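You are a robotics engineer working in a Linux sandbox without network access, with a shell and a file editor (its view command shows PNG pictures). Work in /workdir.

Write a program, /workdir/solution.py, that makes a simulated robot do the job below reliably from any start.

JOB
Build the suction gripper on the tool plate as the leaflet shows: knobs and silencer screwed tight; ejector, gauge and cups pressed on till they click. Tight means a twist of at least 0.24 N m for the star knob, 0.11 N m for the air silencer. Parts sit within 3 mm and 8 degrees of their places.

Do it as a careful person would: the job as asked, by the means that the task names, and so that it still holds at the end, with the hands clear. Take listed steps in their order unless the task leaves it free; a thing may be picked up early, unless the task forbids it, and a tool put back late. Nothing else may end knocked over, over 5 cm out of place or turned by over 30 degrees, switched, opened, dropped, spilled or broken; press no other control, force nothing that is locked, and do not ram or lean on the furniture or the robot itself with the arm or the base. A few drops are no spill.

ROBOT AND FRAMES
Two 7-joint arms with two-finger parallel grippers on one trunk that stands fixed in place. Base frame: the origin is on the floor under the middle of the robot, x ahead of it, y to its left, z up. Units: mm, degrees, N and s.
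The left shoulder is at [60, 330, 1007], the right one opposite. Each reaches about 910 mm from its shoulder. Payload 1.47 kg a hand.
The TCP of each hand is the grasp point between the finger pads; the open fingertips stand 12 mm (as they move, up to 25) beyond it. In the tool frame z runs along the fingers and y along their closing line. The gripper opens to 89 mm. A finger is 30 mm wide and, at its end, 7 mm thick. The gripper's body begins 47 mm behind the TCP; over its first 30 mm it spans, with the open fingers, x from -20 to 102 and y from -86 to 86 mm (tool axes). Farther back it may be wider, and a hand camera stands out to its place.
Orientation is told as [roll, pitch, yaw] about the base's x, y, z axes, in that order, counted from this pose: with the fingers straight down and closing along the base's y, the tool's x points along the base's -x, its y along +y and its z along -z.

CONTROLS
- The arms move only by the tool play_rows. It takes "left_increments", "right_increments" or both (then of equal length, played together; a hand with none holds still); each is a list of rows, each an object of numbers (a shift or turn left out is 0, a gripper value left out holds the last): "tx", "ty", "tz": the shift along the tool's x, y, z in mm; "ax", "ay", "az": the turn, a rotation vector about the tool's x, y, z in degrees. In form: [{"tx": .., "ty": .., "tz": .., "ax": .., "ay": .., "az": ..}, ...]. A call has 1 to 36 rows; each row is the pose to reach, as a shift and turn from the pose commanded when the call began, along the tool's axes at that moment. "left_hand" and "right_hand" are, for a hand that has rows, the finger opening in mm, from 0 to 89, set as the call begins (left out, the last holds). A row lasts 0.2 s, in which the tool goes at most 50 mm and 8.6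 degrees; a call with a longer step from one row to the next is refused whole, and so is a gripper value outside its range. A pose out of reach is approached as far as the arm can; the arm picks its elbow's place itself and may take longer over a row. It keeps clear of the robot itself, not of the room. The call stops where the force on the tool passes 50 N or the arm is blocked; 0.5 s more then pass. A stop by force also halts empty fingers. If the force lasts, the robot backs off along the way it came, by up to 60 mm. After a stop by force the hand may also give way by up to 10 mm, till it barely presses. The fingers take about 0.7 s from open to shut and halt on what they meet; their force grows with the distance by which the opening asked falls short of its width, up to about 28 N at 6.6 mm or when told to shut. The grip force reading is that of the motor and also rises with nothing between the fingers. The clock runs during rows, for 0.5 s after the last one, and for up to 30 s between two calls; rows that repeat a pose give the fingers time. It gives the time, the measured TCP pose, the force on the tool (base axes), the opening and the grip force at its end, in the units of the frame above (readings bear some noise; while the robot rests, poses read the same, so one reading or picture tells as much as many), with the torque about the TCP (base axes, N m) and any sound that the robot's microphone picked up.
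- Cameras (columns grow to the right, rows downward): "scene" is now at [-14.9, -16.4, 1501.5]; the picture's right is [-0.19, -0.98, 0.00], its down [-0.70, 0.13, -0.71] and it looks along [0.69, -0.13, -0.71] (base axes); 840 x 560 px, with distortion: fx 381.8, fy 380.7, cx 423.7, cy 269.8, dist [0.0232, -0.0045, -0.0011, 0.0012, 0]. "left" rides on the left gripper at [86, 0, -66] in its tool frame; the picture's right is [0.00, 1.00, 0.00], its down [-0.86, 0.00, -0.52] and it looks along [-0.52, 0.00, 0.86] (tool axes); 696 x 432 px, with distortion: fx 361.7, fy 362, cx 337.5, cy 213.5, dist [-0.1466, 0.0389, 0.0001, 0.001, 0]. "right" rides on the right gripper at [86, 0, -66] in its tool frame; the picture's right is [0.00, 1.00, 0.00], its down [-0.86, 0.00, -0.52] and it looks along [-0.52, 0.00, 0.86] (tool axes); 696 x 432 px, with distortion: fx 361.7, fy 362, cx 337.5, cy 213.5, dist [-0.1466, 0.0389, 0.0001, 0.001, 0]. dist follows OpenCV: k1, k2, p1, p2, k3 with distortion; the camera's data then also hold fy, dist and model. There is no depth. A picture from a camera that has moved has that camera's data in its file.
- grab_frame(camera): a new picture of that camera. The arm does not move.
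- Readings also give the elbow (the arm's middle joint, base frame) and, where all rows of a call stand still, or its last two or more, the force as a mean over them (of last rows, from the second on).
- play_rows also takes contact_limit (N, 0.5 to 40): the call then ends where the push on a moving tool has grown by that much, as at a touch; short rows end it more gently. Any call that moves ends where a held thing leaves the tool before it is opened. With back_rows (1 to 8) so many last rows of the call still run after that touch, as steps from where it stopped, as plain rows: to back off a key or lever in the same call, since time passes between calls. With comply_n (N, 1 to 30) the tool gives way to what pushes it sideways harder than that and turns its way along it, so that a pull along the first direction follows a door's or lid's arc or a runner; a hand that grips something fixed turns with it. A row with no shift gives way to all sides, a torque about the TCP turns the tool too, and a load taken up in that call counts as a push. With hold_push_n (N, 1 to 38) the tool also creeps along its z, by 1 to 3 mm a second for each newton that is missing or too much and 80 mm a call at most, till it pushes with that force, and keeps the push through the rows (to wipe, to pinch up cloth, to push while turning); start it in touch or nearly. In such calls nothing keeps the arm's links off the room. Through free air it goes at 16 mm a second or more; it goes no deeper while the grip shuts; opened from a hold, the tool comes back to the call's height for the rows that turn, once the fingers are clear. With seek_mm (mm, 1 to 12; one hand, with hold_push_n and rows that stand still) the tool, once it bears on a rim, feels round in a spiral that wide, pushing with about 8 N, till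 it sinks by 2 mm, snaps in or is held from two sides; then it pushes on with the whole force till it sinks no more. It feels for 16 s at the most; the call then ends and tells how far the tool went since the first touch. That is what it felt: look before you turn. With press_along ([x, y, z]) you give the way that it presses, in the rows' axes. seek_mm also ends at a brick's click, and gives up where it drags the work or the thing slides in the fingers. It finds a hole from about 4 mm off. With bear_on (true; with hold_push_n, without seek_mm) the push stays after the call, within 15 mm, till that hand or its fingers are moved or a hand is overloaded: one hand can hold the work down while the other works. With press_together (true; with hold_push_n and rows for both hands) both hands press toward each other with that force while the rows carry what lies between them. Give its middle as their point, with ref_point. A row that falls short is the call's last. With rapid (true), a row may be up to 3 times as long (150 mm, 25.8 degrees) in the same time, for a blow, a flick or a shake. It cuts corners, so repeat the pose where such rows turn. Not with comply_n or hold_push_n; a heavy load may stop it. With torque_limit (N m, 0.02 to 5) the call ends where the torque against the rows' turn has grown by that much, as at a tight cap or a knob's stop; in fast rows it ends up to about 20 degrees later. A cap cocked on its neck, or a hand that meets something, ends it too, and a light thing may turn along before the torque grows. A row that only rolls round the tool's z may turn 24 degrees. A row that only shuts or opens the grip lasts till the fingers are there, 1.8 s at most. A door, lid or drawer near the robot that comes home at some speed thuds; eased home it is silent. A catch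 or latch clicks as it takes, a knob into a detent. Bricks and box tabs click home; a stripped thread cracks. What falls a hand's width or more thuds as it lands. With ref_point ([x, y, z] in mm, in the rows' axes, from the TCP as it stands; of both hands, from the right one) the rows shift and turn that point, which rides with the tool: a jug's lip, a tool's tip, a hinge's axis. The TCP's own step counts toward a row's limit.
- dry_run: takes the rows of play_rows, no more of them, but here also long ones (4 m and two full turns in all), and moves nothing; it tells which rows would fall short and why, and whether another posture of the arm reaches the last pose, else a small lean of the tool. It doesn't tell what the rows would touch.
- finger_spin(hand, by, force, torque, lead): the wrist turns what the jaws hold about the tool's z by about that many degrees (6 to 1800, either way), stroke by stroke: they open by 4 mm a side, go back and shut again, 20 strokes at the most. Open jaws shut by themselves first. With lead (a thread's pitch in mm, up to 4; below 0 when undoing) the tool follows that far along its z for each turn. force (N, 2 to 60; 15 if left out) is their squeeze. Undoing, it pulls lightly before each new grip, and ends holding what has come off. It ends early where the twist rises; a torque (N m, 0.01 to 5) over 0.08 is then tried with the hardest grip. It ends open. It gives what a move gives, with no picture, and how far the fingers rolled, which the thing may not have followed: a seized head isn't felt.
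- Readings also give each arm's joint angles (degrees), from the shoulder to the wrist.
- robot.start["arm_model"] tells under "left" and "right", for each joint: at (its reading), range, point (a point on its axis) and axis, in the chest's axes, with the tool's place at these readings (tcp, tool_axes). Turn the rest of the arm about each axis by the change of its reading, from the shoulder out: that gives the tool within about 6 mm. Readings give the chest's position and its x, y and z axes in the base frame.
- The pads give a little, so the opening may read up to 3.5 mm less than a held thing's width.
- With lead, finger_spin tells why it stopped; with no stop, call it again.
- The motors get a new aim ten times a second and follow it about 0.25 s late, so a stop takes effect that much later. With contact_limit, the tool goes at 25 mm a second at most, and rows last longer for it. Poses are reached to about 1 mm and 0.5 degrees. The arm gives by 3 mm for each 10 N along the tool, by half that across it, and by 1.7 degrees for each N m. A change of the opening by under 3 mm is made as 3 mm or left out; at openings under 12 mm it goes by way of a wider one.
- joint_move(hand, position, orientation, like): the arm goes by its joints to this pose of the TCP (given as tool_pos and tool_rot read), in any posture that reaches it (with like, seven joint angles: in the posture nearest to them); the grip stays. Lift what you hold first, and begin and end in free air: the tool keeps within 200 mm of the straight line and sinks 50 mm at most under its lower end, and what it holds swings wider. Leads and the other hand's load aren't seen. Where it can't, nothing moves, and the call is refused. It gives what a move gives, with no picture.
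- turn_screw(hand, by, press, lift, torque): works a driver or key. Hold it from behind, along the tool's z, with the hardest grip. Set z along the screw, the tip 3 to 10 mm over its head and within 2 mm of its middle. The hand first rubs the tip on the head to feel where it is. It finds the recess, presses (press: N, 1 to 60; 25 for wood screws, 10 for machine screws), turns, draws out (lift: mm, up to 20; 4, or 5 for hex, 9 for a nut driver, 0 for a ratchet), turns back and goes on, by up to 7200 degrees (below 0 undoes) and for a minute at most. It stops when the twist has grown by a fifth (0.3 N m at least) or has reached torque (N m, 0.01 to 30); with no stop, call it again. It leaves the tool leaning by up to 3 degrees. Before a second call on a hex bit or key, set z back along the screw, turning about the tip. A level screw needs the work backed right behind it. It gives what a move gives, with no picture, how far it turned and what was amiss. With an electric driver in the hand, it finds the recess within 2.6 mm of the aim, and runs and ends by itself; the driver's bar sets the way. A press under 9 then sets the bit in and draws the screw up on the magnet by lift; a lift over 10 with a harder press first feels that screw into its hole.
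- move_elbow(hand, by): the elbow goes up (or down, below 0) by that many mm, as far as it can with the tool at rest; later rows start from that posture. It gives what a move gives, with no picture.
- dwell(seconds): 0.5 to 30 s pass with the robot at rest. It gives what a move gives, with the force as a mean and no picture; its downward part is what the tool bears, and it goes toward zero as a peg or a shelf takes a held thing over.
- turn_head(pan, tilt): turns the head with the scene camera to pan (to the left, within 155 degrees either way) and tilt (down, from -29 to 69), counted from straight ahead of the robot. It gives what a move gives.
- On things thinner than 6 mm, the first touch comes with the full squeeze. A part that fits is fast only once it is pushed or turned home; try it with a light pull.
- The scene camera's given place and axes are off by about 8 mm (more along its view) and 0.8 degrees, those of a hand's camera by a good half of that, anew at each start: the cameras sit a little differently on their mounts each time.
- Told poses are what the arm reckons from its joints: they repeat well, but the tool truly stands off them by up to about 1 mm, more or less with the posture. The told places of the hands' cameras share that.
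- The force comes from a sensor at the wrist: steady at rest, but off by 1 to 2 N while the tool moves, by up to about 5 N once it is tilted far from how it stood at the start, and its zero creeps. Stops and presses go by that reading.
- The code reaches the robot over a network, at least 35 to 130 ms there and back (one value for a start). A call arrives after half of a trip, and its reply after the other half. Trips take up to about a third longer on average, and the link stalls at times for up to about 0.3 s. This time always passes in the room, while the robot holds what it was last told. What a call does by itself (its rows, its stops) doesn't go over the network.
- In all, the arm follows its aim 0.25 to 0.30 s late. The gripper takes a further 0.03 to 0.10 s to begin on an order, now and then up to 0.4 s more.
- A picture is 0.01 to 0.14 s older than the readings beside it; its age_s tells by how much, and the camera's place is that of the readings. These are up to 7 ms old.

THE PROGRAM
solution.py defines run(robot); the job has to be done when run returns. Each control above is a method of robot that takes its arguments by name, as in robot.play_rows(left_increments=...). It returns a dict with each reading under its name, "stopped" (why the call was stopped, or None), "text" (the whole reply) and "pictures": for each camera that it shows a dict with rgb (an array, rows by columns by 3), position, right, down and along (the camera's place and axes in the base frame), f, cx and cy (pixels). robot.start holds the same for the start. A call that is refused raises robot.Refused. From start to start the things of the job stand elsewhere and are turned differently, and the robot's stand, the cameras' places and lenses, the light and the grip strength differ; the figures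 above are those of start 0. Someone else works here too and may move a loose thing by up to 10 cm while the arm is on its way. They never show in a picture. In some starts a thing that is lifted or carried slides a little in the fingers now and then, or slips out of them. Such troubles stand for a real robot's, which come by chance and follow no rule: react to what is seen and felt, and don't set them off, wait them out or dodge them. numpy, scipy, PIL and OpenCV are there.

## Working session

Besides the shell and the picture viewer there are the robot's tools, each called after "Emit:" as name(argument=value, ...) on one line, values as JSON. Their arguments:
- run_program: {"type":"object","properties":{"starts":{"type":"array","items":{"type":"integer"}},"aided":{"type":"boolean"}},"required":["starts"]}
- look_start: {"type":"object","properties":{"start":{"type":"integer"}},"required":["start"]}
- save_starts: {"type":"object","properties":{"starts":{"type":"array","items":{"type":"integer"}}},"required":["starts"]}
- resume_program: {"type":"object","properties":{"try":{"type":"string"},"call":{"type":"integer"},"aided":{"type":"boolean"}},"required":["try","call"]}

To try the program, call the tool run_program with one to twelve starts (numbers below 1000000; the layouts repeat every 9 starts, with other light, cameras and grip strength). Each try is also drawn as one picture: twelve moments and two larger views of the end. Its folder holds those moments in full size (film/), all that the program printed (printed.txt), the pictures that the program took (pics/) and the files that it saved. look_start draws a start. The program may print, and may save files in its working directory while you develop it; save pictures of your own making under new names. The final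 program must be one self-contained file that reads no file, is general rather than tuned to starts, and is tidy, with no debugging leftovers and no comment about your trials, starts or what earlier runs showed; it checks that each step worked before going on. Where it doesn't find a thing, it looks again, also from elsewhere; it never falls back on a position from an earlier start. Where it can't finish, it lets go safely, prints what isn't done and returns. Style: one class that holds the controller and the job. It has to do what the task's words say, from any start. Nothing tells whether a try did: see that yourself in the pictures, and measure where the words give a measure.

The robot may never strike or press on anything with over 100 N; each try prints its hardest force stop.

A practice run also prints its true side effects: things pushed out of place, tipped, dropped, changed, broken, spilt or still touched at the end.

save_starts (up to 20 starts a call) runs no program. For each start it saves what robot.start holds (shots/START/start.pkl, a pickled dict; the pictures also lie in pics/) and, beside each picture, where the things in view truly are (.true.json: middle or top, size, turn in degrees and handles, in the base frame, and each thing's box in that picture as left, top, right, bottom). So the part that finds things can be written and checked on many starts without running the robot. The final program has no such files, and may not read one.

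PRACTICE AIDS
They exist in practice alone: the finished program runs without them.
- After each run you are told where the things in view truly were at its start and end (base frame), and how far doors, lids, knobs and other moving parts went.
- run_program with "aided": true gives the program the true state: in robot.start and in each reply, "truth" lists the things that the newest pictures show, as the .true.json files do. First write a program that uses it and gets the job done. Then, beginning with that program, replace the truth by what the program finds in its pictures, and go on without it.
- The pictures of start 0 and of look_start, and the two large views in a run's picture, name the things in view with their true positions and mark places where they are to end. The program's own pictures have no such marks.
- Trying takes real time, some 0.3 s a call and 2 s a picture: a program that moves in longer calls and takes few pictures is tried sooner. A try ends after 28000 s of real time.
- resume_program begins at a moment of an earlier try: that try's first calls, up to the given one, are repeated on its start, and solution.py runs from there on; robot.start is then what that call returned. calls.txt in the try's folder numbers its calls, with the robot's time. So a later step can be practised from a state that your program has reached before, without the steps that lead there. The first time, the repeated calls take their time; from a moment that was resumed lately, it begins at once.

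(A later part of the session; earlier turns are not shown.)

```bash
cd /workdir; cat src/d_plan.py src/e_find.py
```

```text
    # ---------------------------------------------------------------- planning

    @staticmethod
    def stretch(hand, tool):
        """How far the wrist is from the shoulder at a tool pose."""
        axis = tool[1][:, 2]
        back = SHOULDER[hand] - (tool[0] - WRIST_BACK * axis)
        along = back @ axis
        return np.hypot(np.linalg.norm(back - along * axis) - WRIST_OFFSET, along)

    def reaches(self, hand, tool, limit=EASY_REACH):
        """Whether a hand can take a tool pose; with the fingers straight down it can turn much farther."""
        inward, outward = (150, 150) if tilt_of(tool) > 168 else (105, 60)
        return -inward < SIDE[hand] * wrap(heading_of(tool)) < outward and self.stretch(hand, tool) < limit

    def hand_for(self, point):
        return "left" if point[1] > self.plate[0][1] else "right"

    def within_reach(self, point):
        return (np.linalg.norm((point - SHOULDER[self.hand_for(point)])[:2]) < 885
                and abs(point[1] - self.plate[0][1]) < BENCH_ASIDE)

    @staticmethod
    def awkwardness(hand, point, heading):
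        return abs(wrap(heading - bearing(point - SHOULDER[hand]))) / 30

    @staticmethod
    def obstacles(things, near):
        """The points on some things round a place, and one far below it."""
        points = cloud(things)
        return np.vstack([points[np.linalg.norm(points[:, :2] - near[:2], axis=1) < 260], near - 500 * UP])

    def headroom(self, tool, gap, points):
        """The least height of the TCP at which the hand and its load pass well over some points."""
        points = points[np.linalg.norm(points[:, :2] - tool[0][:2], axis=1) < 280]
        bodies = [(tool, low * (1, 0, 1) - high * (0, 1, 0), high) for low, high in hand_boxes(gap)]
        least = self.bench + 100
        if self.load:
            pose, shape = chain(tool, self.load.grip), SKELETONS[self.load.name]
            bodies.append((shifted(pose, -SAG * UP), shape.min(axis=0), shape.max(axis=0)))
            least = self.bench + MARGIN + SAG + tool[0][2] - bottom_of(self.load.name, pose)
        for (origin, axes), low, high in bodies:
            local, down = (points - origin) @ axes, -axes[2] + 1e-9
            first, second = (low - MARGIN - local) / down, (high + MARGIN - local) / down
            enter, leave = np.minimum(first, second).max(axis=1), np.maximum(first, second).min(axis=1)
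            least = max(least, tool[0][2] + leave[enter < leave].max(initial=-np.inf))
        return least

    @staticmethod
    def clearance(tool, gap, points):
        """The least distance from the hand to some points."""
        local = ((points - tool[0]) @ tool[1]).astype(np.float32)
        x, y, z = local[:, 0], np.abs(local[:, 1]), local[:, 2]
        return min(np.max([low[0] - x, x - high[0], low[1] - y, y - high[1], low[2] - z, z - high[2]], axis=0).min()
                   for low, high in hand_boxes(gap))

    @staticmethod
    def part_clearance(name, pose, points):
        """The least distance from a part to some points."""
        local, size = (points - pose[0]) @ pose[1], SKELETONS[name].max(axis=0)
        aside = (np.linalg.norm(local[:, :2], axis=1) - PARTS[name].width / 2 if PARTS[name].round
                 else (np.abs(local[:, :2]) - size[:2]).max(axis=1))
        return float(np.max([aside, -local[:, 2], local[:, 2] - PARTS[name].height], axis=0).min())

    @staticmethod
    def grip_pose(name, pose, heading, tilt):
        """The tool pose that has a standing part just ahead of the fingers' lowest corner."""
        part = PARTS[name]
        rotation = lean(heading, tilt)
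        corner = pose[0] + part.low * UP - turn(heading * UP) @ [2, 0, 0]
        return corner - rotation @ [-15, 0, fingertip(part.width)], rotation

    @staticmethod
    def hold(name, poses, rotation, stem, width):
        """The tool pose that has most of a stem between the pads and keeps the hand off the ground
        in all poses of the part; None if there is none."""
        tip, points = fingertip(width), placed(poses[0], stem)
        middle = points.mean(axis=0)
        spots = box(range(-22, 23, 2), (0,), tip - np.arange(-10, 24, 1.5))
        inside = (points - middle) @ rotation + spots[:, None]
        depth = np.clip(np.minimum(15 - np.abs(inside[..., 0]), tip - inside[..., 2]), 0, 6).mean(axis=1)
        origins = middle - spots @ rotation.T
        corners = np.vstack([box(*(bounds * (1, 0, 1)).T) for bounds in hand_boxes(width)[[0, 4, 5]]])
        corners = placed(inverse(poses[0]), origins[:, None] + corners @ rotation.T)
        lowest = [placed(pose, corners)[..., 2].min(axis=1) - bottom_of(name, pose) for pose in poses]
        free = np.min(lowest, axis=0) > 1.5
        if not PARTS[name].round and width == FALLS[name].width:
            free &= corners[..., 2].min(axis=1) > FALLS[name].span[0]
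        best = np.argmax(free * (depth - 0.01 * np.linalg.norm(spots - (tip - 12) * UP, axis=1)))
        return (origins[best], rotation) if free[best] and depth[best] > 0.9 else None

    @staticmethod
    def headings(name, pose):
        """The headings at which the fingers close across a part whose axis is plumb."""
        if not PARTS[name].round:
            return wrap(yaw_of(pose) + np.array([0, 180]))
        return wrap(yaw_of(pose) + 90 + np.arange(14) * 180 / 7) if name == "knob" else np.arange(-180, 180, 10)

    def tilts_for(self, hand, name, place):
        """The tilts of a hand with which it can work a part at its place."""
        swings = (-STROKE / 2, STROKE / 2) if name in THREADS else (0,) if PARTS[name].round else ()
        outward = bearing(place[0] - SHOULDER[hand])
        return [tilt for tilt in PARTS[name].tilts
                if all(self.reaches(hand, self.grip_pose(name, shifted(place, 20 * UP), outward + swing, tilt))
                       for swing in swings)]

    def takings(self, hand, name, pose, place):
        """The ways to take a standing part so that it can be put on its place: (cost, tool, width, poses)."""
        part, points = PARTS[name], cloud(self.assembly())
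        for heading, tilt in product(self.headings(name, pose), self.tilts_for(hand, name, place)):
            cost = abs(tilt - part.tilts[0]) / 5
            if name in ("ejector", "gauge"):    # these have to face one way
                there = self.grip_pose(name, place, heading + yaw_of(place) - yaw_of(pose), tilt)
                if not self.reaches(hand, there):
                    continue
                cost += max(3 - self.clearance(there, part.width + PLAY, points), 0)
            yield cost, self.grip_pose(name, pose, heading, tilt), part.width, [pose]

    def stems(self, name, pose):
        """The ways to close the fingers across a part's axis: (heading, points between the pads, width)."""
        fall = FALLS[name]
        headings = self.headings(name, pose) if plumb(pose) else wrap(yaw_of(pose) + np.array([-90, 90]))
        return [(heading, box((x,), (0,), np.linspace(*fall.span, 7)), fall.width)
                for x in fall.stems for heading in headings]

    def tippings(self, hand, name, pose):
        """The ways to turn a fallen part upright where it is, or from its head to its side."""
        middle, level = PARTS[name].height / 2 * UP, bottom_of(name, pose)
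        for heading, stem, width in self.stems(name, pose):
            if not self.reaches(hand, (pose[0], lean(heading, -5)), FULL_REACH):
                continue
            axis = lean(heading, 0)[:, 1]
            needed = np.degrees(np.arctan2(np.cross(pose[1][:, 2], UP) @ axis, pose[1][2, 2]))
            for angle in (needed,) if abs(needed) < 135 and name not in ("bush", "spring") else (90, -90):
                poses = [resting(name, turn(share * angle * axis) @ pose[1], middle, placed(pose, middle), level)
                         for share in np.linspace(0, 1, 7)]
                for mean in (20, 30, 40):
                    tool = self.hold(name, poses, lean(heading, mean - angle / 2), stem, width)
                    if tool:
                        yield abs(mean - 25) / 5, tool, width, poses

    def liftings(self, hand, name, pose):
        """The ways to take a part in any position, only to put it down elsewhere.

        The fingers may also come askew and turn the part square as they shut.
        """
        part, tilts = PARTS[name], (0, 15, 30) if name == "arm" and standing(pose) else (0, 15, 30, 45, 60, 70)
        liked = 0 if name == "ejector" and standing(pose) else 30    # it may have to be turned right round
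        across = box((0,), np.linspace(-0.3, 0.3, 7) * part.width, (part.height / 2,))
        if standing(pose) and not part.round:
            grips = [(heading, box((0,), (0,), np.linspace(2, part.height, 7)), part.width)
                     for heading in self.headings(name, pose)]
        else:
            grips = self.stems(name, pose) if part.round else []
        if abs(tilt_of(pose) - 90) < 5:
            grips += [(yaw_of(pose) + flip, across, part.height) for flip in (0, 180)]
        for skew in (0,) if part.round and plumb(pose) else (0, 20, -20, 40, -40):
            square = about(pose, middle_of(name, pose), skew)
            for (heading, stem, width), tilt in product(grips, tilts):
                if self.reaches(hand, (pose[0], lean(heading + skew, tilt)), FULL_REACH + 10):
                    tool = self.hold(name, [square], lean(heading + skew, tilt), stem, width)
                    if tool:
                        span = 2 * np.abs(placed(chain(inverse(tool), pose), SKELETONS[name])[:, 1]).max()
                        opening = np.clip(span, width, min(width + 0.8 * abs(skew), 80))
                        yield abs(tilt - liked) / 15 + abs(skew) / 4, tool, opening, [square]

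    def roomiest(self, hand, name, options, points):
        """The best of some ways to take a part among some obstacles; None if the hand reaches none."""
        ranked, best = [], None
        for cost, tool, width, poses in options:
            tools = [chain(pose, chain(inverse(poses[0]), tool)) for pose in poses]
            if all(self.reaches(hand, shifted(each, rise * UP), FULL_REACH) for each in tools for rise in (0, 70)):
                cost += self.awkwardness(hand, tool[0], heading_of(tool))
                cost += max(max(self.stretch(hand, each) for each in tools) - EASY_REACH, 0) / 2
                cost += 10 * sum(apart(tool, old) < 20 and np.linalg.norm(turn_between(old[1], tool[1])) < 18
                                 for old in self.balked)
                ranked += [(cost, tools, width, poses, UP), (cost + 2, tools, width, poses, -tool[1][:, 2])]
        for cost, tools, width, poses, way in sorted(ranked, key=lambda option: option[0]):
            if best and best.merit >= ROOM - cost:
                break
            shifts = [15 * way, 35 * way, 60 * way, 60 * way + 30 * UP]
            stops = tools[::2] + [shifted(tools[0], shift) for shift in shifts]
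            stops += [shifted(tools[-1], rise * UP) for rise in (25, 50) if poses[1:]]
            room = min([self.clearance(stop, width + PLAY, points) for stop in stops]
                       + [self.part_clearance(name, pose, points) + 4
                          for pose in poses[2::2] or [shifted(poses[0], shift) for shift in shifts]])
            merit = min(room, ROOM) + 3 * min(room - 4, 0) - cost
            if best is None or merit > best.merit:
                best = SimpleNamespace(hand=hand, tool=tools[0], width=width, poses=poses, way=way, room=room,
                                       merit=merit)
        return best

    def plan_next(self, name, pose, place, things):
        """The best way to take a standing part for its place, or to tip a fallen one, among some things."""
        middle = middle_of(name, pose)
        hand = self.hand_for(middle)
        options = self.takings(hand, name, pose, place) if standing(pose) else self.tippings(hand, name, pose)
        plan = self.roomiest(hand, name, options, self.obstacles(things, middle))
        if plan:
            plan.purpose = "take" if standing(pose) else "tip"
        return plan

    def plan_lifting(self, thing, things):
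        """The best way to get any hold of a part among some things."""
        middle = middle_of(thing.name, thing.pose)
        hand = self.hand_for(middle)
        options = self.liftings(hand, thing.name, thing.pose)
        return self.roomiest(hand, thing.name, options, self.obstacles(things, middle))

    def plan_shift(self, thing, place, lane=()):
        """The best way to take a part that is wanted at a place in order to put it down on a better spot first.

        That spot has to leave room for the open hand at the tool poses of the lane.
        """
        plan = self.plan_lifting(thing, self.assembly() + self.stock(but=thing))
        if plan:
            plan.purpose, plan.place, plan.lane, plan.merit = "shift", place, lane, plan.merit - 12
        return plan

    def plan(self, thing, place):
        """What is best done next with a part that is wanted at a place; None if nothing can be."""
        plan = self.plan_next(thing.name, thing.pose, place, self.assembly() + self.stock(but=thing))
        plans = [plan] if plan and plan.room >= 4 else [plan, self.plan_shift(thing, place)]
        return max((plan for plan in plans if plan and plan.room > -6), key=lambda plan: plan.merit, default=None)

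    def plan_clearing(self, thing, plan):
        """The pose on the bare bench to which a part is best shifted; None if there is none."""
        spots = [spot for spot in placed(self.plate, SPOTS[self.bare & (SIDE[self.hand] * SPOTS[:, 1] > 0)])
                 if all(self.clearance(stop, 60, spot + rings((25, 0), (25, 40))) > 5 for stop in plan.lane)]
        name, held, middle = thing.name, plan.poses[0], middle_of(thing.name, thing.pose)
        things = self.assembly(STEPS[:3] + self.fitted[3:]) + self.stock(but=thing)
        points, best = cloud(things), SimpleNamespace(merit=-np.inf, pose=None)

        def openness(spot):
            return (min(np.linalg.norm(points[:, :2] - spot[:2], axis=1).min(), 100)
                    - 0.1 * np.linalg.norm((spot - middle)[:2]) - 0.2 * (spot[0] - SHOULDER[self.hand][0]))

        for spot in sorted(spots, key=openness, reverse=True)[:16]:
            near = self.obstacles(things, spot)
            for heading in SIDE[self.hand] * np.array([0, -30, 30, -60, 55, -90, 130, -130]):
                rotation = turn((heading - heading_of(plan.tool)) * UP) @ held[1]
                pose = resting(name, rotation, PARTS[name].height / 2 * UP, spot, self.bench)
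                tool = chain(pose, chain(inverse(held), plan.tool))
                if apart(pose, held) < 30 and np.linalg.norm(turn_between(held[1], rotation)) < 25:
                    continue
                if not self.reaches(self.hand, tool) or self.part_clearance(name, pose, near) < 8 or min(
                        self.clearance(shifted(tool, rise * UP), plan.width + PLAY, near) for rise in (0, 30, 60)) < 5:
                    continue
                following = self.plan_next(name, pose, plan.place, things)
                merit = following.merit if following else -50
                if merit > best.merit:
                    best = SimpleNamespace(merit=merit, pose=pose)
                if merit > ROOM - 4:
                    return pose
        return best.pose

    def plan_place(self, name, grip, place):
        """The pose in which a part that is held with some grip is best put on its place."""
        hand, offset = self.hand, -heading_of(inverse(grip))
        if name in THREADS:
            yaws = [self.first_heading(place) + offset]
        elif name in ("ejector", "gauge", "arm"):
            yaws = [yaw_of(place)] + [yaw_of(place) + 180] * (name == "arm")
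        else:
            yaws = np.arange(-180, 180, 10) + offset
        points, options = self.obstacles(self.assembly() + self.stock(), place[0]), []
        for yaw in yaws:
            tool = chain(upright(place[0], yaw), inverse(grip))
            if self.reaches(hand, tool, EASY_REACH + 6):
                room = min(self.clearance(shifted(tool, rise * UP), PARTS[name].width + PLAY, points)
                           for rise in (0, 20, 40))
                options.append((min(room, ROOM) - self.awkwardness(hand, place[0], yaw - offset), yaw))
        if not options:
            raise Trouble(f"the {name} can't be brought to its place")
        return upright(place[0], max(options)[1])

    def first_heading(self, place):
        """The heading at which the working hand begins a screwing stroke."""
        return bearing(place[0] - SHOULDER[self.hand]) + STROKE / 2

    # ---------------------------------------------------------------- finding

    def find_plate(self):
        """Looks for the tool plate, then views it from several sides; returns those sightings and their misfit."""
        side = SIDE[self.hand]
        for x, y in ((650, 110), (650, -40), (520, 110), (650, 260), (760, 160), (520, -40)):
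            self.go((np.array([x, y * side, 990.0]), lean(-20 * side, 31)), rest=2)
            view = self.look()
            first = self.spot_plate(view)
            if first is None:
                continue
            sightings = [(view, first)]
            for offset, heading, tilt in (((-70, 0, 95), 0, 35), ((-10, 20, 115), -80, 45), ((-90, 0, 115), -25, 15),
                                          ((-40, 0, 115), -25, 50), ((-40, 50, 140), -40, 35)):
                pose = first.pose[0] + np.multiply(offset, (1, side, 1)), lean(heading * side, tilt)
                if len(sightings) < 5 and self.reaches(self.hand, pose):
                    self.go(pose, rest=2)
                    view = self.look()
                    fit = self.spot_plate(view)
                    sightings += [(view, fit)] * bool(fit)
            misfit = self.calibrate(sightings) if len(sightings) >= 3 else np.inf
            if misfit < 1:
                return sightings, misfit
        raise Impasse("the tool plate was not found")

    def notice(self, view):
        """Brings the list of loose parts, and the map of the bare bench, up to date with a picture."""
        unclear = []
        for thing in list(self.loose):
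            middle = middle_of(thing.name, thing.pose)
            if self.in_frame(view, middle):
                blind = self.blind(view, self.assembly() + self.stock(but=thing), bottom_of(thing.name, thing.pose))
                fit, sight = self.fit_loose(view, thing.name, thing.pose, blind), self.camera(view)[0] - middle
                if self.convincing(thing.name, fit):
                    thing.pose = fit.pose
                elif fit.seen >= 15 and np.linalg.norm(sight[:2]) < 0.85 * sight[2]:
                    self.forget(thing)
                    unclear += [thing] * int(fit.support > 0.45)
        for level, names in ((self.bench, set(PARTS)), (self.plate[0][2], self.tumbled)):
            found = self.spot(view, sorted(names & set(self.missing())), level, self.assembly() + self.stock())
            self.loose += [Thing(name, pose) for name, pose in found]
        self.loose += [thing for thing in unclear if self.missing()[thing.name]
                       and all(apart(thing.pose, pose) > 30 for name, pose in self.stock() if name == thing.name)]
        shades = [self.paint_at(view, "bright", placed(self.plate, SPOTS + aside)) for aside in rings((25, 0))[::6]]
        self.bare |= np.abs(np.array(shades) - 1).max(axis=0) < 0.12

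    def forget(self, thing):
        self.loose.remove(thing)
        self.clue = middle_of(thing.name, thing.pose)

    def doubted(self, thing):
        """Whether a part is seen just where one like it has been tried for in vain."""
        return any(name == thing.name and apart(pose, thing.pose) < 20 and standing(pose) == standing(thing.pose)
                   for name, pose in self.misses)

    def missing(self):
        """How many parts of each kind are neither put on, nor held, nor seen lying about beyond doubt."""
        known = [thing.name for thing in self.loose if not self.doubted(thing)] + [name for name, _ in self.fitted]
        return Counter(name for name, _ in STEPS) - Counter(known + ([self.load.name] if self.load else []))

    def view_of(self, point, distance):
        """A picture of a point from as straight above as the hand can reach."""
        position, axes = self.mount[self.hand]
        for tilt in (33, 45, 57):
            rotation = lean(bearing(point - SHOULDER[self.hand]), tilt)
            tool = point - rotation @ (position + distance * axes[:, 2]), rotation
            if self.reaches(self.hand, tool):
                break
        self.travel(tool, gap=89, land=False)
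        return self.look()

    def survey(self, lookout):
        ahead, outward, up, inward, tilt = lookout
        pose = self.plate[0] + (ahead, outward * SIDE[self.hand], up), lean(-inward * SIDE[self.hand], tilt)
        if self.reaches(self.hand, pose):
            with suppress(OutOfReach):
                self.travel(pose, gap=89, land=False)
                self.notice(self.look())

    def look_for_missing(self):
        """Looks where a part that is unaccounted for has last been."""
        if self.missing() - self.written_off and self.clue is not None:
            clue = np.r_[self.clue[:2], self.bench]
            self.use(self.hand_for(clue))
            self.notice(self.view_of(clue, 290))

    def take_stock(self):
        """Searches the bench till all parts are accounted for, or there is nowhere left to look from."""
        self.look_for_missing()
        for lookouts in (NEAR_LOOKOUTS, FAR_LOOKOUTS):
            for hand in sorted(SIDE, key=self.hand.__ne__):
                for lookout in lookouts:
                    if not self.missing() - self.written_off:
                        return
                    self.tumbled |= set(self.missing())
                    self.use(hand)
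                    self.survey(lookout)
        self.written_off = self.missing()

    def measure(self, view, place):
        """Where a place on the plate truly is, as a picture shows the plate, ejector and arms round it."""
        model = [(placed(chain(inverse(place), pose), points), paint, role) for name, pose in self.assembly()
                 if name == "plate" or not PARTS[name].round for points, paint, role in MODELS[name]]
        others = [(name, pose) for name, pose in self.assembly()[1:] if PARTS[name].round] + self.stock()
        if self.load:
            others.append((self.load.name, chain(view.tool, self.load.grip)))
        blind = self.blind(view, others, self.plate[0][2])
        near = self.fit(view, model, place, (1.5, 1.5, 1, 0, 0, 0.5), blind, 3)
        far = max((self.fit(view, model, place, (3, 3, 2, 0, 0, 1), blind, reach) for reach in (8, 12)),
                  key=self.evidence)
        fit = far if self.evidence(far) > self.evidence(near) + 15 else near
        trusted = fit.seen >= 40 and fit.support > 0.6 and apart(fit.pose, place) < min(2 + fit.seen / 35, 8)
        return at_height(fit.pose, place[0][2]) if trusted else place

    def locate_arm(self):
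        """The pose on the plate of the arm put on last: exactly that of a set of pins if it is seated there."""
        view = self.view_of(placed(self.plate, self.fitted[-1][1][0] * (1, 1, 0) - (60, 0, 0)), 270)
        blind = self.blind(view, self.assembly()[1:-1], self.plate[0][2] + EJECTOR_TOP)
        seats = [spot for name, spot in STEPS[len(self.fitted) - 1:] if name == "arm"]
        model = MODELS["arm"] + [(box((-115, 115), (-15,), (0, ARM_TOP)), None, "screen")]    # hides the shaded side
        fit = max((self.fit(view, model, chain(self.plate, shifted(seat, (0, aside, rise))), (3, 3, 6, 0, 3, 3), blind)
                   for seat, aside, rise in product(seats, (0, PIN_Y, -PIN_Y), (0, 12, 24))), key=self.evidence)
        if fit.support < 0.6:
            self.fitted.pop()
            raise Trouble("the arm is not on its pins")
        pose = chain(inverse(self.plate), fit.pose)
        pose = next((seat for seat in seats if apart(seat, pose) < 3 and pose[0][2] < 4 and tilt_of(pose) < 3), pose)
        self.fitted[-1] = ("arm", pose)
        return pose
```

```bash
cd /workdir; cat src/f_carry.py; cat src/z_run.py
```

```text
    # ---------------------------------------------------------------- taking and bringing

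    def fetch(self, name, place):
        """Finds a part of one kind and picks it up, after standing it up or moving it clear if need be."""
        for attempt in range(14):
            if not any(thing.name == name for thing in self.loose):
                self.written_off.pop(name, None)
            self.take_stock()
            plans = {thing: self.plan(thing, place) for thing in self.loose if thing.name == name}
            urgency = 0.3 if name == "arm" else 0.0    # an arm near the plate is hard to get at once the other is on
            thing = max(filter(plans.get, plans), default=None, key=lambda each: (
                not self.doubted(each), plans[each].merit - urgency * apart(each.pose, self.plate)))
            if attempt < 5 and (thing is None or plans[thing].room < 1) and any(map(self.unblock, plans)):
                continue
            if thing is None:
                if all(map(self.doubted, plans)):
                    break
                self.misses += [(name, each.pose) for each in plans]
            elif self.handle(thing, plans[thing], lambda: self.plan(thing, place)):
                return
        raise Impasse(f"no {name} was found that could be picked up")

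    def hemmed_in(self, thing):
        """Whether the assembly will have grown too near to a small part by the time that it is wanted."""
        if not PARTS[thing.name].round or apart(thing.pose, self.plate) > 220:
            return False
        last = max(index for index, (name, _) in enumerate(STEPS) if name == thing.name)
        *things, (_, place) = self.assembly(STEPS[:last + 1])
        later = self.plan_next(thing.name, thing.pose, place, things)
        return not later or later.room < 3

    def make_room(self):
        """Moves away the parts that would be hard to get at later, save those that have twice been tried for."""
        self.take_stock()
        for _ in range(6):
            if not any(sum(apart(tool, thing.pose) < 40 for tool in self.balked) < 2 and self.hemmed_in(thing)
                       and (self.move_aside(thing) or self.unblock(thing)) for thing in self.loose):
                return

    def unblock(self, thing):
        """Moves away a loose part that keeps the hand from another one; tells whether there was one to move."""
        plan = self.plan_lifting(thing, self.assembly())
        lane = [shifted(plan.tool, back * plan.way) for back in (0, 30, 60)] if plan and plan.room > -6 else []
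        return any(self.move_aside(other, lane) for other in self.loose if other is not thing and any(
            self.clearance(stop, plan.width + PLAY, cloud([(other.name, other.pose)])) < 3 for stop in lane))

    def move_aside(self, thing, lane=()):
        """Puts a part down on a spot with more room; tells whether there was a way to try that."""
        place = chain(self.plate, dict(STEPS)[thing.name])
        plan = self.plan_shift(thing, place, lane)
        if not plan or plan.room < -1.5:
            return False
        self.handle(thing, plan, lambda: self.plan_shift(thing, place, lane))
        self.take_stock()
        return True

    def handle(self, thing, plan, replan):
        """Has a close look at a part and carries out the plan for it; tells whether it is now held."""
        self.use(plan.hand)
        try:
            self.travel(shifted(plan.tool, 60 * plan.way + 25 * UP), gap=89, land=False)
            self.notice(self.look())
            fresh = replan() if thing in self.loose else None
            if fresh is None or fresh.hand != self.hand:
                self.misses += [(thing.name, thing.pose)] * (fresh is None)
                return False
            plan = fresh
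            goal = self.plan_clearing(thing, plan) if plan.purpose == "shift" else thing.pose
            held = goal is not None and self.pick_up(thing, plan)
        except OutOfReach:
            held = False
        if not held:
            self.balked.append(plan.tool)
            self.misses += [(thing.name, thing.pose)] * (thing not in self.loose)
            self.tumbled.add(thing.name)
            return False
        if plan.purpose == "tip":
            tool = chain(inverse(plan.poses[0]), self.here)
            self.go(*[shifted(chain(pose, tool), 3 * UP) for pose in plan.poses], rest=0)
            self.put_down(UP)
            return False
        if plan.purpose == "take":
            self.check_load(self.look())
        if plan.way[2] < 1:
            self.go(shifted(self.here, 60 * plan.way))
        if plan.purpose == "shift":
            self.set_down(goal, UP)
        return plan.purpose == "take"

    def pick_up(self, thing, plan):
        """Approaches a part, looking again on the way, and takes hold of it; tells whether that worked."""
        name, expected = thing.name, thing.pose
        above = shifted(plan.tool, 60 * plan.way)
        grip = chain(inverse(plan.poses[0]), plan.tool)
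        self.travel(above, gap=plan.width + PLAY, sequel=[chain(pose, grip) for pose in plan.poses])
        self.settle(shifted(plan.tool, 45 * plan.way))
        self.notice(self.look())
        middle = middle_of(name, expected)
        shift = middle_of(name, thing.pose) - middle
        if thing in self.loose and np.linalg.norm(shift) < 4 and standing(thing.pose) == standing(expected):
            angle = 0 if PARTS[name].round and plumb(expected) else wrap(yaw_of(thing.pose) - yaw_of(expected))
            plan.poses = [shifted(about(pose, middle, angle), shift) for pose in plan.poses]
            self.go(shifted(about(self.here, middle, angle), shift))
            exact = plan.purpose == "take"
            if self.grasp(name, thing.pose if exact else plan.poses[0], plan.width, plan.way, exact):
                self.forget(thing)
                return True
        self.go(above)
        return False

    def grasp(self, name, pose, width, way, exact):
        """Goes in from 45 mm away and shuts the fingers on a part; backs off if it isn't there."""
        start = self.here
        if self.feel(-45 * way, limit=6, step=6):
            self.go(shifted(self.here, 1.5 * way))
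        if np.linalg.norm(self.here[0] - start[0]) > (41 if exact else 36):
            self.set_gap(0)
            if (width - SQUASH.get(name, 0) - 3.5 if exact else 0.3 * width) < self.gap() < width + 2.5:
                if exact and name == "cup":
                    pose = upright(pose[0], heading_of(self.here))
                grip = chain(inverse(self.tool()), pose)
                grip = (grip[0] * (1, 0, 1), grip[1]) if exact else grip
                self.load = SimpleNamespace(name=name, grip=grip, gap=self.gap(), home=pose, way=way, bias=None)
                return True
            self.set_gap(width + PLAY)
        self.go(start)
        return False

    def check_load(self, view):
        """Measures how the part lies in the fingers; a large one also shows whether it has slid down."""
        load, part = self.load, PARTS[self.load.name]
        if self.gap() < load.gap - 4:
            raise self.slipped()
        model, pose, blind = MODELS[part.name], chain(view.tool, load.grip), self.blind(view)
        if part.name == "cup":
            model = [(rings((24, 39.5)) * (1, min(1, (self.gap() + 3.6) / 48), 1), "black", "body")]
        swing = 3 if part.name == "knob" else 0 if part.round else 1
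        if part.width >= 28:
            fit = max((self.fit(view, model, shifted(pose, -drop * UP), (2, 2, 4, 0, 0, swing), blind, 5)
                       for drop in range(0, min(part.height, 21), 5)), key=lambda fit: fit.closeness)
            sag = (pose[0] - fit.pose[0])[2]
            if load.bias is None:
                load.bias = np.clip(sag, -1.5, 1.5)
            elif fit.support > 0.6 and sag - load.bias > 1.8:
                pose = shifted(fit.pose, load.bias * UP)
        fit = self.fit(view, model, pose, (2, 2, 0, 0, 0, swing), blind, 5)
        load.grip = chain(inverse(view.tool), fit.pose if fit.support > 0.6 else pose)
        if fit.support < 0.25:
            raise Trouble(f"the {part.name} has shifted in the fingers")
        return fit

    def bring(self, place):
        """Carries the held part to just over its place; returns that place as seen from there."""
        part, grip = PARTS[self.load.name], self.load.grip
        rim = (part.rim - part.seat) * UP
        place = self.plan_place(part.name, grip, place)
        tool = chain(place, inverse(grip))
        stroke = [about(tool, place[0], -STROKE)] if part.name in THREADS else []
        self.travel(shifted(tool, rim + (MARGIN + SAG) * UP), sequel=[tool] + stroke)
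        view = self.look()
        self.check_load(view)
        place = self.measure(view, place)
        tool = shifted(chain(place, inverse(self.load.grip)), rim + (4 if part.width >= 28 else 8) * UP)
        if self.feel(tool[0] - self.here[0], limit=6, step=5):
            raise Trouble(f"the {part.name} has slid down in the fingers")
        self.settle(tool)
        return place

    def let_go(self, way=UP):
        """Opens the fingers a little and draws back."""
        self.clue = chain(self.tool(), self.load.grip)[0] if self.load else self.clue
        self.set_gap(min(self.gap() + SQUASH.get(self.load and self.load.name, 0) + PLAY + 1, 89))
        self.load = None
        self.go(shifted(self.here, 50 * way))

    def put_down(self, way, depth=20.0):
        """Lowers the held part till it rests on something, and lets go of it."""
        for reach in (depth, 10) if self.load else ():
            self.feel(-reach * UP, limit=5)
        self.let_go(way)

    def set_down(self, pose, way):
        tool = chain(pose, inverse(self.load.grip))
        over = shifted(tool, (MARGIN + SAG) * UP)
        self.travel(shifted(over, 60 * (way[2] < 1) * way), sequel=[tool])
        self.feel(over[0] - self.here[0], limit=6, step=6)
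        self.put_down(way, MARGIN + SAG + 10)


def run(robot):
    GripperBuilder(robot).work()
```

```bash
cd /workdir; cat src/g_join.py; cat dev/x_log.py | head -150; cat dev/v.py; ls runs/050_start125
```

```text
    # ---------------------------------------------------------------- joining

    def rise(self, place, grips):
        """How high the load stands over its place; grips tells its pose in each hand that holds it."""
        return float(np.mean([chain(self.tool(hand), grip)[0][2] for hand, grip in grips.items()]) - place[0][2])

    def lower(self, part, place, grips):
        """Lowers the load till it touches or is a little past its place; returns how high it then stands."""
        shift = -(self.rise(place, grips) + 3) * UP
        step, limit = (0.6, 4.5) if part.name == "silencer" else (3, 6)    # a knock can spring the ejector under it
        self.play({hand: self.line(self.aim[hand], shifted(self.aim[hand], shift), step) for hand in grips},
                  contact_limit=limit)
        return self.rise(place, grips)

    def engage(self, part, place, grips):
        """Lowers the load, trying again a little aside where it lands on a rim.

        It has found its way when it sinks past the rim, or is guided to the same point from two sides.
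        """
        starts, landings, depth = dict(self.aim), [], part.rim - part.entry
        for offset in SEARCH:
            if landings:
                rise = max(5 + self.tool()[0][2] - starts[self.hand][0][2], 0)
                poses = {hand: shifted(starts[hand], offset + rise * UP) for hand in grips}
                self.play({hand: [at_height(self.aim[hand], pose[0][2]), pose, pose] for hand, pose in poses.items()})
            sunk = part.rim - part.seat - self.lower(part, place, grips)
            guided = depth < 6 and any(apart(self.tool(), old) < 0.8 for old in landings)
            if guided or sunk > min(2, 0.45 * depth):
                return
            landings.append(self.tool())
        raise Trouble(f"the {part.name} did not find its way in")

    def slide_home(self, part, place, grips):
        """Lowers a loose-fitting load all the way, wiggling it under a light push wherever it catches."""
        rise = self.rise(place, grips)
        for attempt in range(1, 7):
            if rise < 1.8:
                return
            starts, moves = dict(self.aim), []
            for phase in np.linspace(0, 6 * np.pi, 31):
                radius, rock = 0.5 + phase * (0.04 + 0.01 * attempt), 0.4 * (attempt - 1)
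                swing = 0 if part.round else 0.5 + 0.25 * attempt
                rotation = turn([rock * np.sin(2 * phase / 3), rock * np.sin(phase / 3), swing * np.sin(phase / 3)])
                shift = radius * np.cos(phase), radius * np.sin(phase), -5
                moves.append((place[0] - rotation @ place[0] + shift, rotation))
            self.play({hand: [chain(move, start) for move in moves] + [shifted(start, -5 * UP)] * 2
                       for hand, start in starts.items()})
            before, rise = rise, self.rise(place, grips)
            if before - rise < 1.5:
                self.play({hand: [start] * 2 for hand, start in starts.items()})
                if rise < 8:    # it is home, having slid down in the fingers
                    return
            else:
                rise = self.lower(part, place, grips)
        raise Trouble(f"the {part.name} did not slide home")

    def push(self, force, zero):
        """One step toward pushing straight down with a force, and with none sideways."""
        error = self.force() - zero - force * UP
        self.go(shifted(self.here, np.clip(error * (0.15, 0.15, 0.7), -4, 4)), rest=2)
        return self.force()[2] - zero[2]

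    def press_home(self, part, place, grips, zero):
        """Presses harder and harder till the load clicks; with no click it has to be home and bear a light pull."""
        force = 5.0
        for _ in range(20):
            if self.clicked or force > 35 or self.rise(place, grips) < -6:
                break
            force = self.push(force + 5, zero)
        for _ in range(10):
            if np.linalg.norm(self.force() - zero) < 2.5:
                break
            self.push(0, zero)
        fast = self.clicked or [self.push(-6, zero) for _ in range(3)][-1] < -4.5
        if not fast or self.rise(place, grips) > 8:
            raise Trouble(f"the {part.name} did not click home")

    def screw_home(self, part, place, unloaded):
        """Turns the held part on its stud, stroke by stroke, till it is tight.

        The twist that the sensor reads drifts as the hand turns; an empty stroke measures by how much.
        """
        thread, tilt = THREADS[part.name], self.tilts_for(self.hand, part.name, place)[0]
        place = at_height(chain(self.tool(), self.load.grip), place[0][2])
        axis, start = place[0], self.grip_pose(part.name, place, self.first_heading(place), tilt)

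        def arc(pose, first, last, rows=10):
            return [about(pose, axis, angle) for angle in np.linspace(first, last, rows + 1)[1:]]

        def idle_twist(goal):
            """Swings the open fingers round the part; returns the twist that the sensor then reads."""
            angle = wrap(heading_of(self.here) - heading_of(start))
            swing = self.line(self.here, about(start, axis, angle)) + arc(start, angle, goal)
            self.play({self.hand: [self.here] * 2 + swing}, part.width + 10)
            return self.twist(axis)

        for _ in range(3):
            self.push(5, unloaded)
            if self.play({self.hand: arc(self.here, 0, -STROKE / 3, 4)}, torque_limit=2 * thread.snug):
                break
        self.load, self.clue, slow, firm = None, axis, 0, 0
        angles = np.linspace(-STROKE, 0, 6)
        drift = np.poly1d(np.polyfit(angles, [idle_twist(angle) for angle in angles], 2) * (1, 1, 0))
        for _ in range(thread.strokes + 15):
            self.strokes += 1
            zero = idle_twist(0)
            self.set_gap(0)
            if self.gap() < part.width - 4:
                raise Trouble(f"the {part.name} is no longer on its stud")
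            if not slow:
                rows = 30 if self.strokes >= thread.strokes - 1 else 10
                if self.play({self.hand: arc(start, 0, -STROKE, rows)}, torque_limit=thread.snug):
                    slow, firm = 2, 0
                continue
            slow -= 1
            for angle in np.arange(thread.step, STROKE, thread.step):
                self.go(about(start, axis, -angle))
                firm += self.twist(axis) - zero - drift(-angle) >= thread.firm
                if firm >= 4:
                    if self.strokes < 0.7 * thread.strokes:
                        raise Trouble(f"the {part.name} jammed before it was home")
                    return
        raise Trouble(f"the {part.name} did not come tight")

    def regain(self, part, place):
        """Takes hold of a part that sits loose at its place; returns that place, or None if it isn't there."""
        self.use("left" if self.tilts_for("left", part.name, place) and place[0][1] > self.plate[0][1] - 60
                 else "right")
        tilt = self.tilts_for(self.hand, part.name, place)[0]
        grip = chain(inverse(self.grip_pose(part.name, place, 0 if part.round else yaw_of(place), tilt)), place)
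        place = self.plan_place(part.name, grip, place)
        pose = shifted(place, (part.entry - part.seat) * UP)
        self.travel(shifted(chain(pose, inverse(grip)), 45 * UP), gap=part.width + PLAY + 4)
        if not self.grasp(part.name, pose, part.width, UP, True):
            return None
        self.load.home = None
        return place

    def put_on(self, name, spot):
        """Fetches a part and fixes it at a spot on the plate."""
        part, place, self.clicked = PARTS[name], chain(self.plate, spot), False
        lost_there = self.missing()[name] and self.clue is not None and apart(upright(self.clue), place) < 40
        place = self.regain(part, place) if lost_there else None
        zero = self.force()
        if place is None:
            self.fetch(name, chain(self.plate, spot))
            place = self.bring(chain(self.plate, spot))
            zero, self.clicked, self.strokes = self.force(), False, 0
            self.engage(part, place, {self.hand: self.load.grip})
        if name in THREADS:
            self.screw_home(part, place, zero)
        elif part.entry > part.seat:
            self.press_home(part, place, {self.hand: self.load.grip}, zero)
        else:
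            self.slide_home(part, place, {self.hand: self.load.grip})
        self.fitted.append((name, spot))
        self.let_go()

    def press_again(self):
        """Presses the push fit home again that is nearest to where one was heard to spring open."""
        name, place = min((fit for fit in self.assembly() if fit[0] in ("ejector", "gauge", "cup")),
                          key=lambda fit: apart(fit[1], self.sprung))
        self.sprung, self.clicked = None, False
        place = self.regain(PARTS[name], place)
        if place is None:
            raise Impasse(f"the {name} has sprung off")
        self.press_home(PARTS[name], place, {self.hand: self.load.grip}, self.force())
        self.let_go()

    def pass_over(self, start, goal):
        """Takes the arm by its rods with both hands, lifts it and sets it on a set of pins."""
        grips = {}
        try:
            for hand, side in SIDE.items():
                self.hand = hand
                arm = chain(self.plate, start)
                rod = max((chain(arm, upright([x, 0, 30])) for x in (-ROD_X, ROD_X)), key=lambda rod: side * rod[0][1])
                rotation = lean(-25 * side, 30)
                offset = -turn(-25 * side * UP) @ [4, 0, 0] - rotation @ [-15, 0, fingertip(8)]
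                self.travel((rod[0] + offset + 55 * UP, rotation), gap=30)
                self.settle((self.measure(self.look(), rod)[0] + offset, rotation))
                grips[hand] = chain(inverse(self.tool()), arm)
            self.play({hand: [self.aim[hand]] * 2 for hand in SIDE}, 0)
            for pose in (at_height(start, 47), at_height(goal, 47), at_height(goal, STUD_TOP + 6)):
                ends = {hand: chain(chain(self.plates[hand], pose), inverse(grips[hand])) for hand in SIDE}
                if min(self.gap(hand) for hand in SIDE) < 4 or self.play(
                        {hand: self.line(self.aim[hand], end, 12) + [end] * 2 for hand, end in ends.items()}):
                    raise Trouble("the arm was not held by both hands")
            self.engage(PARTS["arm"], chain(self.plate, goal), grips)
            self.fitted[-1] = ("arm", goal)
            self.slide_home(PARTS["arm"], chain(self.plate, goal), grips)
        finally:
            self.play({hand: [self.aim[hand]] * 2 for hand in SIDE}, 30)
            self.play({hand: self.line(self.aim[hand], shifted(self.aim[hand], 90 * UP)) for hand in SIDE})
            self.use("left")

    def put_arm(self, spot):
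        """One hand puts an arm on the near pins; both hands take it on to the far ones, or seat it if it hangs."""
        if len(self.fitted) == self.done:
            self.put_on("arm", STEPS[2][1])
        for _ in range(3):
            pose = self.locate_arm()
            if pose is spot:
                return
            self.pass_over(pose, spot)
        raise Trouble("the arm is not seated")

    # ---------------------------------------------------------------- the job

    def prepare(self):
        """Measures the plate with both cameras, which then agree on its height, and looks over the bench."""
        sightings, misfits = {}, {}
        for self.hand in SIDE:
            self.swing_to_rest()
        for hand in ("left", "right"):
            self.use(hand)
            sightings[hand], misfits[hand] = self.find_plate()
        height = np.average([self.plates[hand][0][2] for hand in SIDE], weights=[misfits[hand] ** -2 for hand in SIDE])
        for hand in ("right", "left"):
            self.use(hand)
            self.calibrate(sightings[hand], height)
            for lookout in NEAR_LOOKOUTS:
                self.survey(lookout)

    def recover(self):
        """Gets the hand free after a step has gone wrong; a part that comes away with it goes back where it was."""
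        if self.load and self.load.home and not self.feel(15 * UP, limit=8):
            try:
                self.set_down(self.load.home, self.load.way)
            except Trouble as trouble:
                print(f"Trouble: {trouble}.")
                self.put_down(UP, self.here[0][2] - self.bench)
        else:
            self.let_go()

    def do_step(self, name, spot):
        begun = False
        for attempt in range(8):
            try:
                if attempt:
                    self.recover()
                if not begun:
                    self.make_room()
                    begun = True
                if len(self.fitted) == self.done or name == "arm":
                    self.put_arm(spot) if name == "arm" else self.put_on(name, spot)
                return
            except Trouble as trouble:
                print(f"Trouble: {trouble}.")
                self.tumbled.add(name)
        raise Impasse(f"the {name} could not be put on")

    def build(self):
        for name, spot in STEPS[self.done:]:
            self.do_step(name, spot)
            self.done += 1
            if self.sprung:
                self.press_again()

    def work(self):
        """Does the job, or as much of it as can be done, and leaves both hands clear."""
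        try:
            self.prepare()
            self.build()
            print("The suction gripper is built.")
        except (Impasse, Trouble) as trouble:
            left = Counter(name for name, _ in STEPS[self.done:])
            print(f"Stopped: {trouble}. Not put on:", ", ".join(f"{count} x {name}" for name, count in left.items()))
        try:
            if self.done < len(STEPS):
                self.recover()
            self.park()
        except Trouble as trouble:
            print(f"The hand is not back at rest: {trouble}.")

import pickle,os,time,traceback,builtins,copy,sys
def print(*a,**k):
    builtins.print(*a,**k)
    with open('log.txt','a') as f: builtins.print(*a,file=f)
np.set_printoptions(precision=1,suppress=True,linewidth=200)
class Thing(SimpleNamespace):
    def __init__(s,name=None,pose=None): s.name=name; s.pose=pose
    __eq__=object.__eq__; __hash__=object.__hash__
class Proxy:
    def __init__(s,r): s.r=r; s.n=0; s.start=r.start; s.Refused=r.Refused; s.last={}; s.hist=[]
    def __getattr__(s,k):
        f=getattr(s.r,k)
        def g(**kw):
            s.n+=1; r=f(**kw)
            if k!='dry_run': s.last=r
            if k!='grab_frame': s.hist.append((s.n,k,kw,{a:b for a,b in r.items() if a not in('pictures','truth')}))
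            return r
        return g
def fp(p): return '(%.1f %.1f %.1f y%.0f t%.0f)'%(*p[0],yaw_of(p),tilt_of(p))
class X(GripperBuilder):
    shots=[]; VERB=1; CP={}
    def __init__(self,robot,resume=None):
        if resume: robot.start.setdefault('arm_model',{})
        super().__init__(Proxy(robot)); self.t0=time.time()
        if resume:
            d=pickle.load(open('/workdir/runs/'+resume[0]+'/cp.pkl','rb'))[resume[1]]; d=pickle.loads(d); self.robot.n=d.pop('n'); self.__dict__.update(d); self.t0=time.time()
            self.loose=[Thing(*t) for t in self.loose]
            self.fitted=[next((s for s in STEPS if s[0]==n and np.allclose(s[1][0],p[0])),(n,p)) for n,p in self.fitted]
    def log(self,*a):
        line=' '.join(str(x) for x in ('%4d %5.0f'%(self.robot.n,self.state['t']),)+a)
        with open('log.txt','a') as f: f.write(line+'\n')
    def cp(self,tag):
        d={k:v for k,v in self.__dict__.items() if k not in('robot',)}; d['n']=self.robot.n; d['loose']=self.stock()
        d['state']={k:v for k,v in self.state.items() if k!='pictures'}
        self.CP[self.robot.n]=pickle.dumps(d); self.log('== cp',tag,'real %.0f cpu %.0f'%(time.time()-self.t0,time.process_time()))
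    def truth(self,name=None):
        T=self.robot.last.get('truth') or []
        if isinstance(T,dict): T=T.get('things',T)
        return [t for t in T if name is None or name in t['name']]
    def look(self):
        v=super().look(); shot=self.robot.last['pictures'][self.hand]
        rec={k:x for k,x in shot.items() if k!='rgb'}
        rec.update(jpg=cv2.imencode('.jpg',shot['rgb'][:,:,::-1],[1,95,cv2.IMWRITE_JPEG_SAMPLING_FACTOR,cv2.IMWRITE_JPEG_SAMPLING_FACTOR_444])[1],cam=self.hand,tool=v.tool,gap=v.gap,mount=dict(self.mount),n=self.robot.n,plates=dict(self.plates),load=copy.deepcopy(self.load),fitted=list(self.fitted),loose=self.stock(),tumbled=set(self.tumbled),truth=self.truth(),by=sys._getframe(1).f_code.co_name)
        v.idx=len(self.shots); self.shots.append(rec); return v
    def save(self):
        pickle.dump(self.shots,open('shots.pkl','wb')); pickle.dump(self.CP,open('cp.pkl','wb')); pickle.dump(self.robot.hist,open('hist.pkl','wb'))
    def play(self,paths,gap=None,**o):
        try: r=super().play(paths,gap,**o)
        finally:
            extra=[x[:160] for x in self.state['text'].split('\n') if not x.startswith(('t:','left_','right_','chest','head','left joints','right joints')) and 'as much as was asked' not in x and 'torque grew' not in x and x.strip() and 'truth' not in x[:8] and 'stops so far' not in x]
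            if extra: self.log('   !',extra,self.tool()[0],'by',sys._getframe(2).f_code.co_name,sys._getframe(3).f_code.co_name)
        return r
    def easiest_route(self,goal,gap,sequel):
        t=time.process_time(); self.nst=0; n=self.robot.n; r=super().easiest_route(goal,gap,sequel)
        self.pred=([None]+list(self.postures(r[1]+self.through(r[1][-1],[g for g in sequel[:1] if g is goal]))))[-1] if r[1] else None
        if self.nst>1 or r[0]>2 or self.robot.n>n+1: self.log('   route: tried',self.nst,'dry',self.robot.n-n,'strain %.1f'%r[0],'%.1fs'%(time.process_time()-t),np.round(self.state[self.hand+'_joint angles']).astype(int),'->',None if self.pred is None else self.pred.round().astype(int),'L'*bool(self.load))
        return r
    def strain(self,*a): self.nst+=1; return super().strain(*a)
    def travel(self,*a,**k):
        super().travel(*a,**k); q=np.array(self.state[self.hand+'_joint angles'])
        if self.pred is not None and np.abs(q-self.pred).max()>30: self.log('   MISPREDICTED',self.pred.round().astype(int),q.round().astype(int))
    def swing_to_rest(self):
        a=np.round(self.state[self.hand+'_joint angles']).astype(int); p=self.here[0]
        try: return super().swing_to_rest()
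        finally: self.log('   SWING',self.hand,a,np.round(self.state[self.hand+'_joint angles']).astype(int),p,self.tool()[0],self.state['stopped'],'by',sys._getframe(3).f_code.co_name)
    def feel(self,shift,limit=4.0,step=3.0):
        a=self.here; r=super().feel(shift,limit,step)
        if r: self.log('     felt after %.1f of %.1f'%(np.linalg.norm(self.tool()[0]-a[0]),np.linalg.norm(shift)),'F',self.force())
        return r
    def lower(self,part,place,grips):
        r=super().lower(part,place,grips)
        self.log('     lower',*[chain(self.tool(h),g)[0]-place[0] for h,g in grips.items()],'F',self.force(),'gap',self.gap()); return r
    def slide_home(self,part,place,grips):
        n=self.robot.n
        try: return super().slide_home(part,place,grips)
        finally:
            if self.robot.n>n: self.log('     SLID calls',self.robot.n-n,'rise %.1f'%self.rise(place,grips))
    def calibrate(self,s,h=None):
        r=super().calibrate(s,h); self.log('cal',self.hand,len(s),'%.2f'%r,fp(self.plate)); return r
    def notice(self,view):
        old={id(t):(t,t.pose) for t in self.loose}; t0=time.process_time(); r=super().notice(view); new={id(t):t for t in self.loose}
        f=lambda s,t,p:'%s%s%s%s'%(s,t.name,middle_of(t.name,p).round().astype(int)[:2+int(p[0][2]>780)],'' if standing(p) else 't%.0f'%tilt_of(p))
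        ch=[f('+',t,t.pose) for k,t in new.items() if k not in old]+[f('-',t,p) for k,(t,p) in old.items() if k not in new]
        dt=time.process_time()-t0
        if ch or dt>3: self.log('  notice #%d %.1fs'%(view.idx,dt),*ch,'missing',dict(self.missing()) if self.done or len(self.plates)>1 else '')
        return r
    def pick_up(self,thing,plan):
        self.log('  pick' if plan.purpose=='take' else '  '+plan.purpose.upper(),thing.name,fp(thing.pose),plan.hand,'hd %.0f tilt %.0f room %.1f'%(wrap(heading_of(plan.tool)),np.degrees(np.arctan2(plan.tool[1][2,0],-plan.tool[1][2,2])),plan.room),'slant'*int(plan.way[2]<.99),'#%d'%(len(self.shots)-1))
        r=super().pick_up(thing,plan)
        if not r: self.log('  PICK FAILED',self.state['stopped'],self.gap())
        return r
    def grasp(self,*a):
        r=super().grasp(*a)
        if not r or not a[-1]: self.log('   grasp',r,'gap',self.gap())
        return r
    def set_down(self,pose,way):
        self.log('   set down',fp(pose)); return super().set_down(pose,way)
    def check_load(self,view):
        L=self.load; g=chain(view.tool,L.grip); r=super().check_load(view); q=chain(view.tool,L.grip)
        T=[t for t in self.truth(L.name) if np.linalg.norm(np.array(t['centre'][:2])-q[0][:2])<25]
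        tr=''.join(' true %s tilt %s'%(np.array(t['centre'])-q[0]-UP*(37.5 if L.name=='arm' else PARTS[L.name].height/2),t['tilt']) for t in T)
        self.log('   load #%d'%view.idx,q[0]-g[0],'bias %.1f sup %.2f/%d gap %.1f'%(L.bias or 0,r.support,r.seen,self.gap()),tr); return r
    def measure(self,view,place):
        r=super().measure(view,place); self.log('   measure #%d'%view.idx,r[0]-place[0],'%.1f'%wrap(yaw_of(r)-yaw_of(place)),'FAILED'*(r is place),'hd %.0f'%wrap(heading_of(view.tool))); return r
    def locate_arm(self):
        r=super().locate_arm(); self.log('   arm at',fp(r),'#%d'%(len(self.shots)-1),self.lf); return r
    def fit(self,view,model,guess,*a,**k):
        r=super().fit(view,model,guess,*a,**k)
        if sys._getframe(2).f_code.co_name=='locate_arm' or sys._getframe(1).f_code.co_name=='locate_arm':
            if getattr(self,'lfi',None)!=view.idx or r.closeness>self.lfc: self.lfi=view.idx; self.lfc=r.closeness; self.lf=fp(chain(inverse(self.plate),r.pose))+' %.2f'%r.support
        return r
    def press_home(self,part,place,grips,zero):
        self.fs=[]; self.pg=(place,grips)
        try: return super().press_home(part,place,grips,zero)
        finally: self.log('   press',' '.join(self.fs),'rise %.1f'%self.rise(place,grips))
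    def push(self,force,zero):
        r=super().push(force,zero)
        if force: self.fs.append('%.0f/%.1f'%(r,self.rise(*self.pg)))
        return r
    def twist(self,p):
        r=super().twist(p); self.tw.append('%.2f'%r); return r
    def screw_home(self,part,place,z):
        self.tw=[]; self.fs=[]; self.pg=(place,{self.hand:self.load.grip})
        try: return super().screw_home(part,place,z)
        finally: self.log('   screw',self.strokes,' '.join(self.tw[:6]),'|',' '.join(self.tw[-10:]))
    def regain(self,part,place):
        n=self.robot.n; r=super().regain(part,place)
        if self.robot.n>n: self.log('   REGAIN',r is not None)
        return r
    def do_step(self,name,spot):
        self.cp(self.done); self.log('STEP',self.done,name,spot[0]); return super().do_step(name,spot)
"""python3 dev/v.py RUN 'idx list' cols scale [crop]"""
import sys,pickle,cv2,numpy as np; sys.path.insert(0,'/workdir/dev')
from mont import mont
S=pickle.load(open('/workdir/runs/'+sys.argv[1]+'/shots.pkl','rb'))
ims=[]
for i in eval(sys.argv[2]):
    im=cv2.imdecode(S[i]['jpg'],1)[:,:,::-1].copy()
    if len(sys.argv)>5: im=im[170:432,190:490].copy()
    im=(255*(im/255.)**0.75).astype(np.uint8)
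    cv2.putText(im,str(i),(3,16),0,0.55,(255,0,255),2); ims.append(im)
mont(ims,'/workdir/pics/m.png',int(sys.argv[3]),float(sys.argv[4]))
calls.txt
cp.pkl
film
film.png
hist.pkl
log.txt
pics
printed.txt
shots.pkl
solution.py
```

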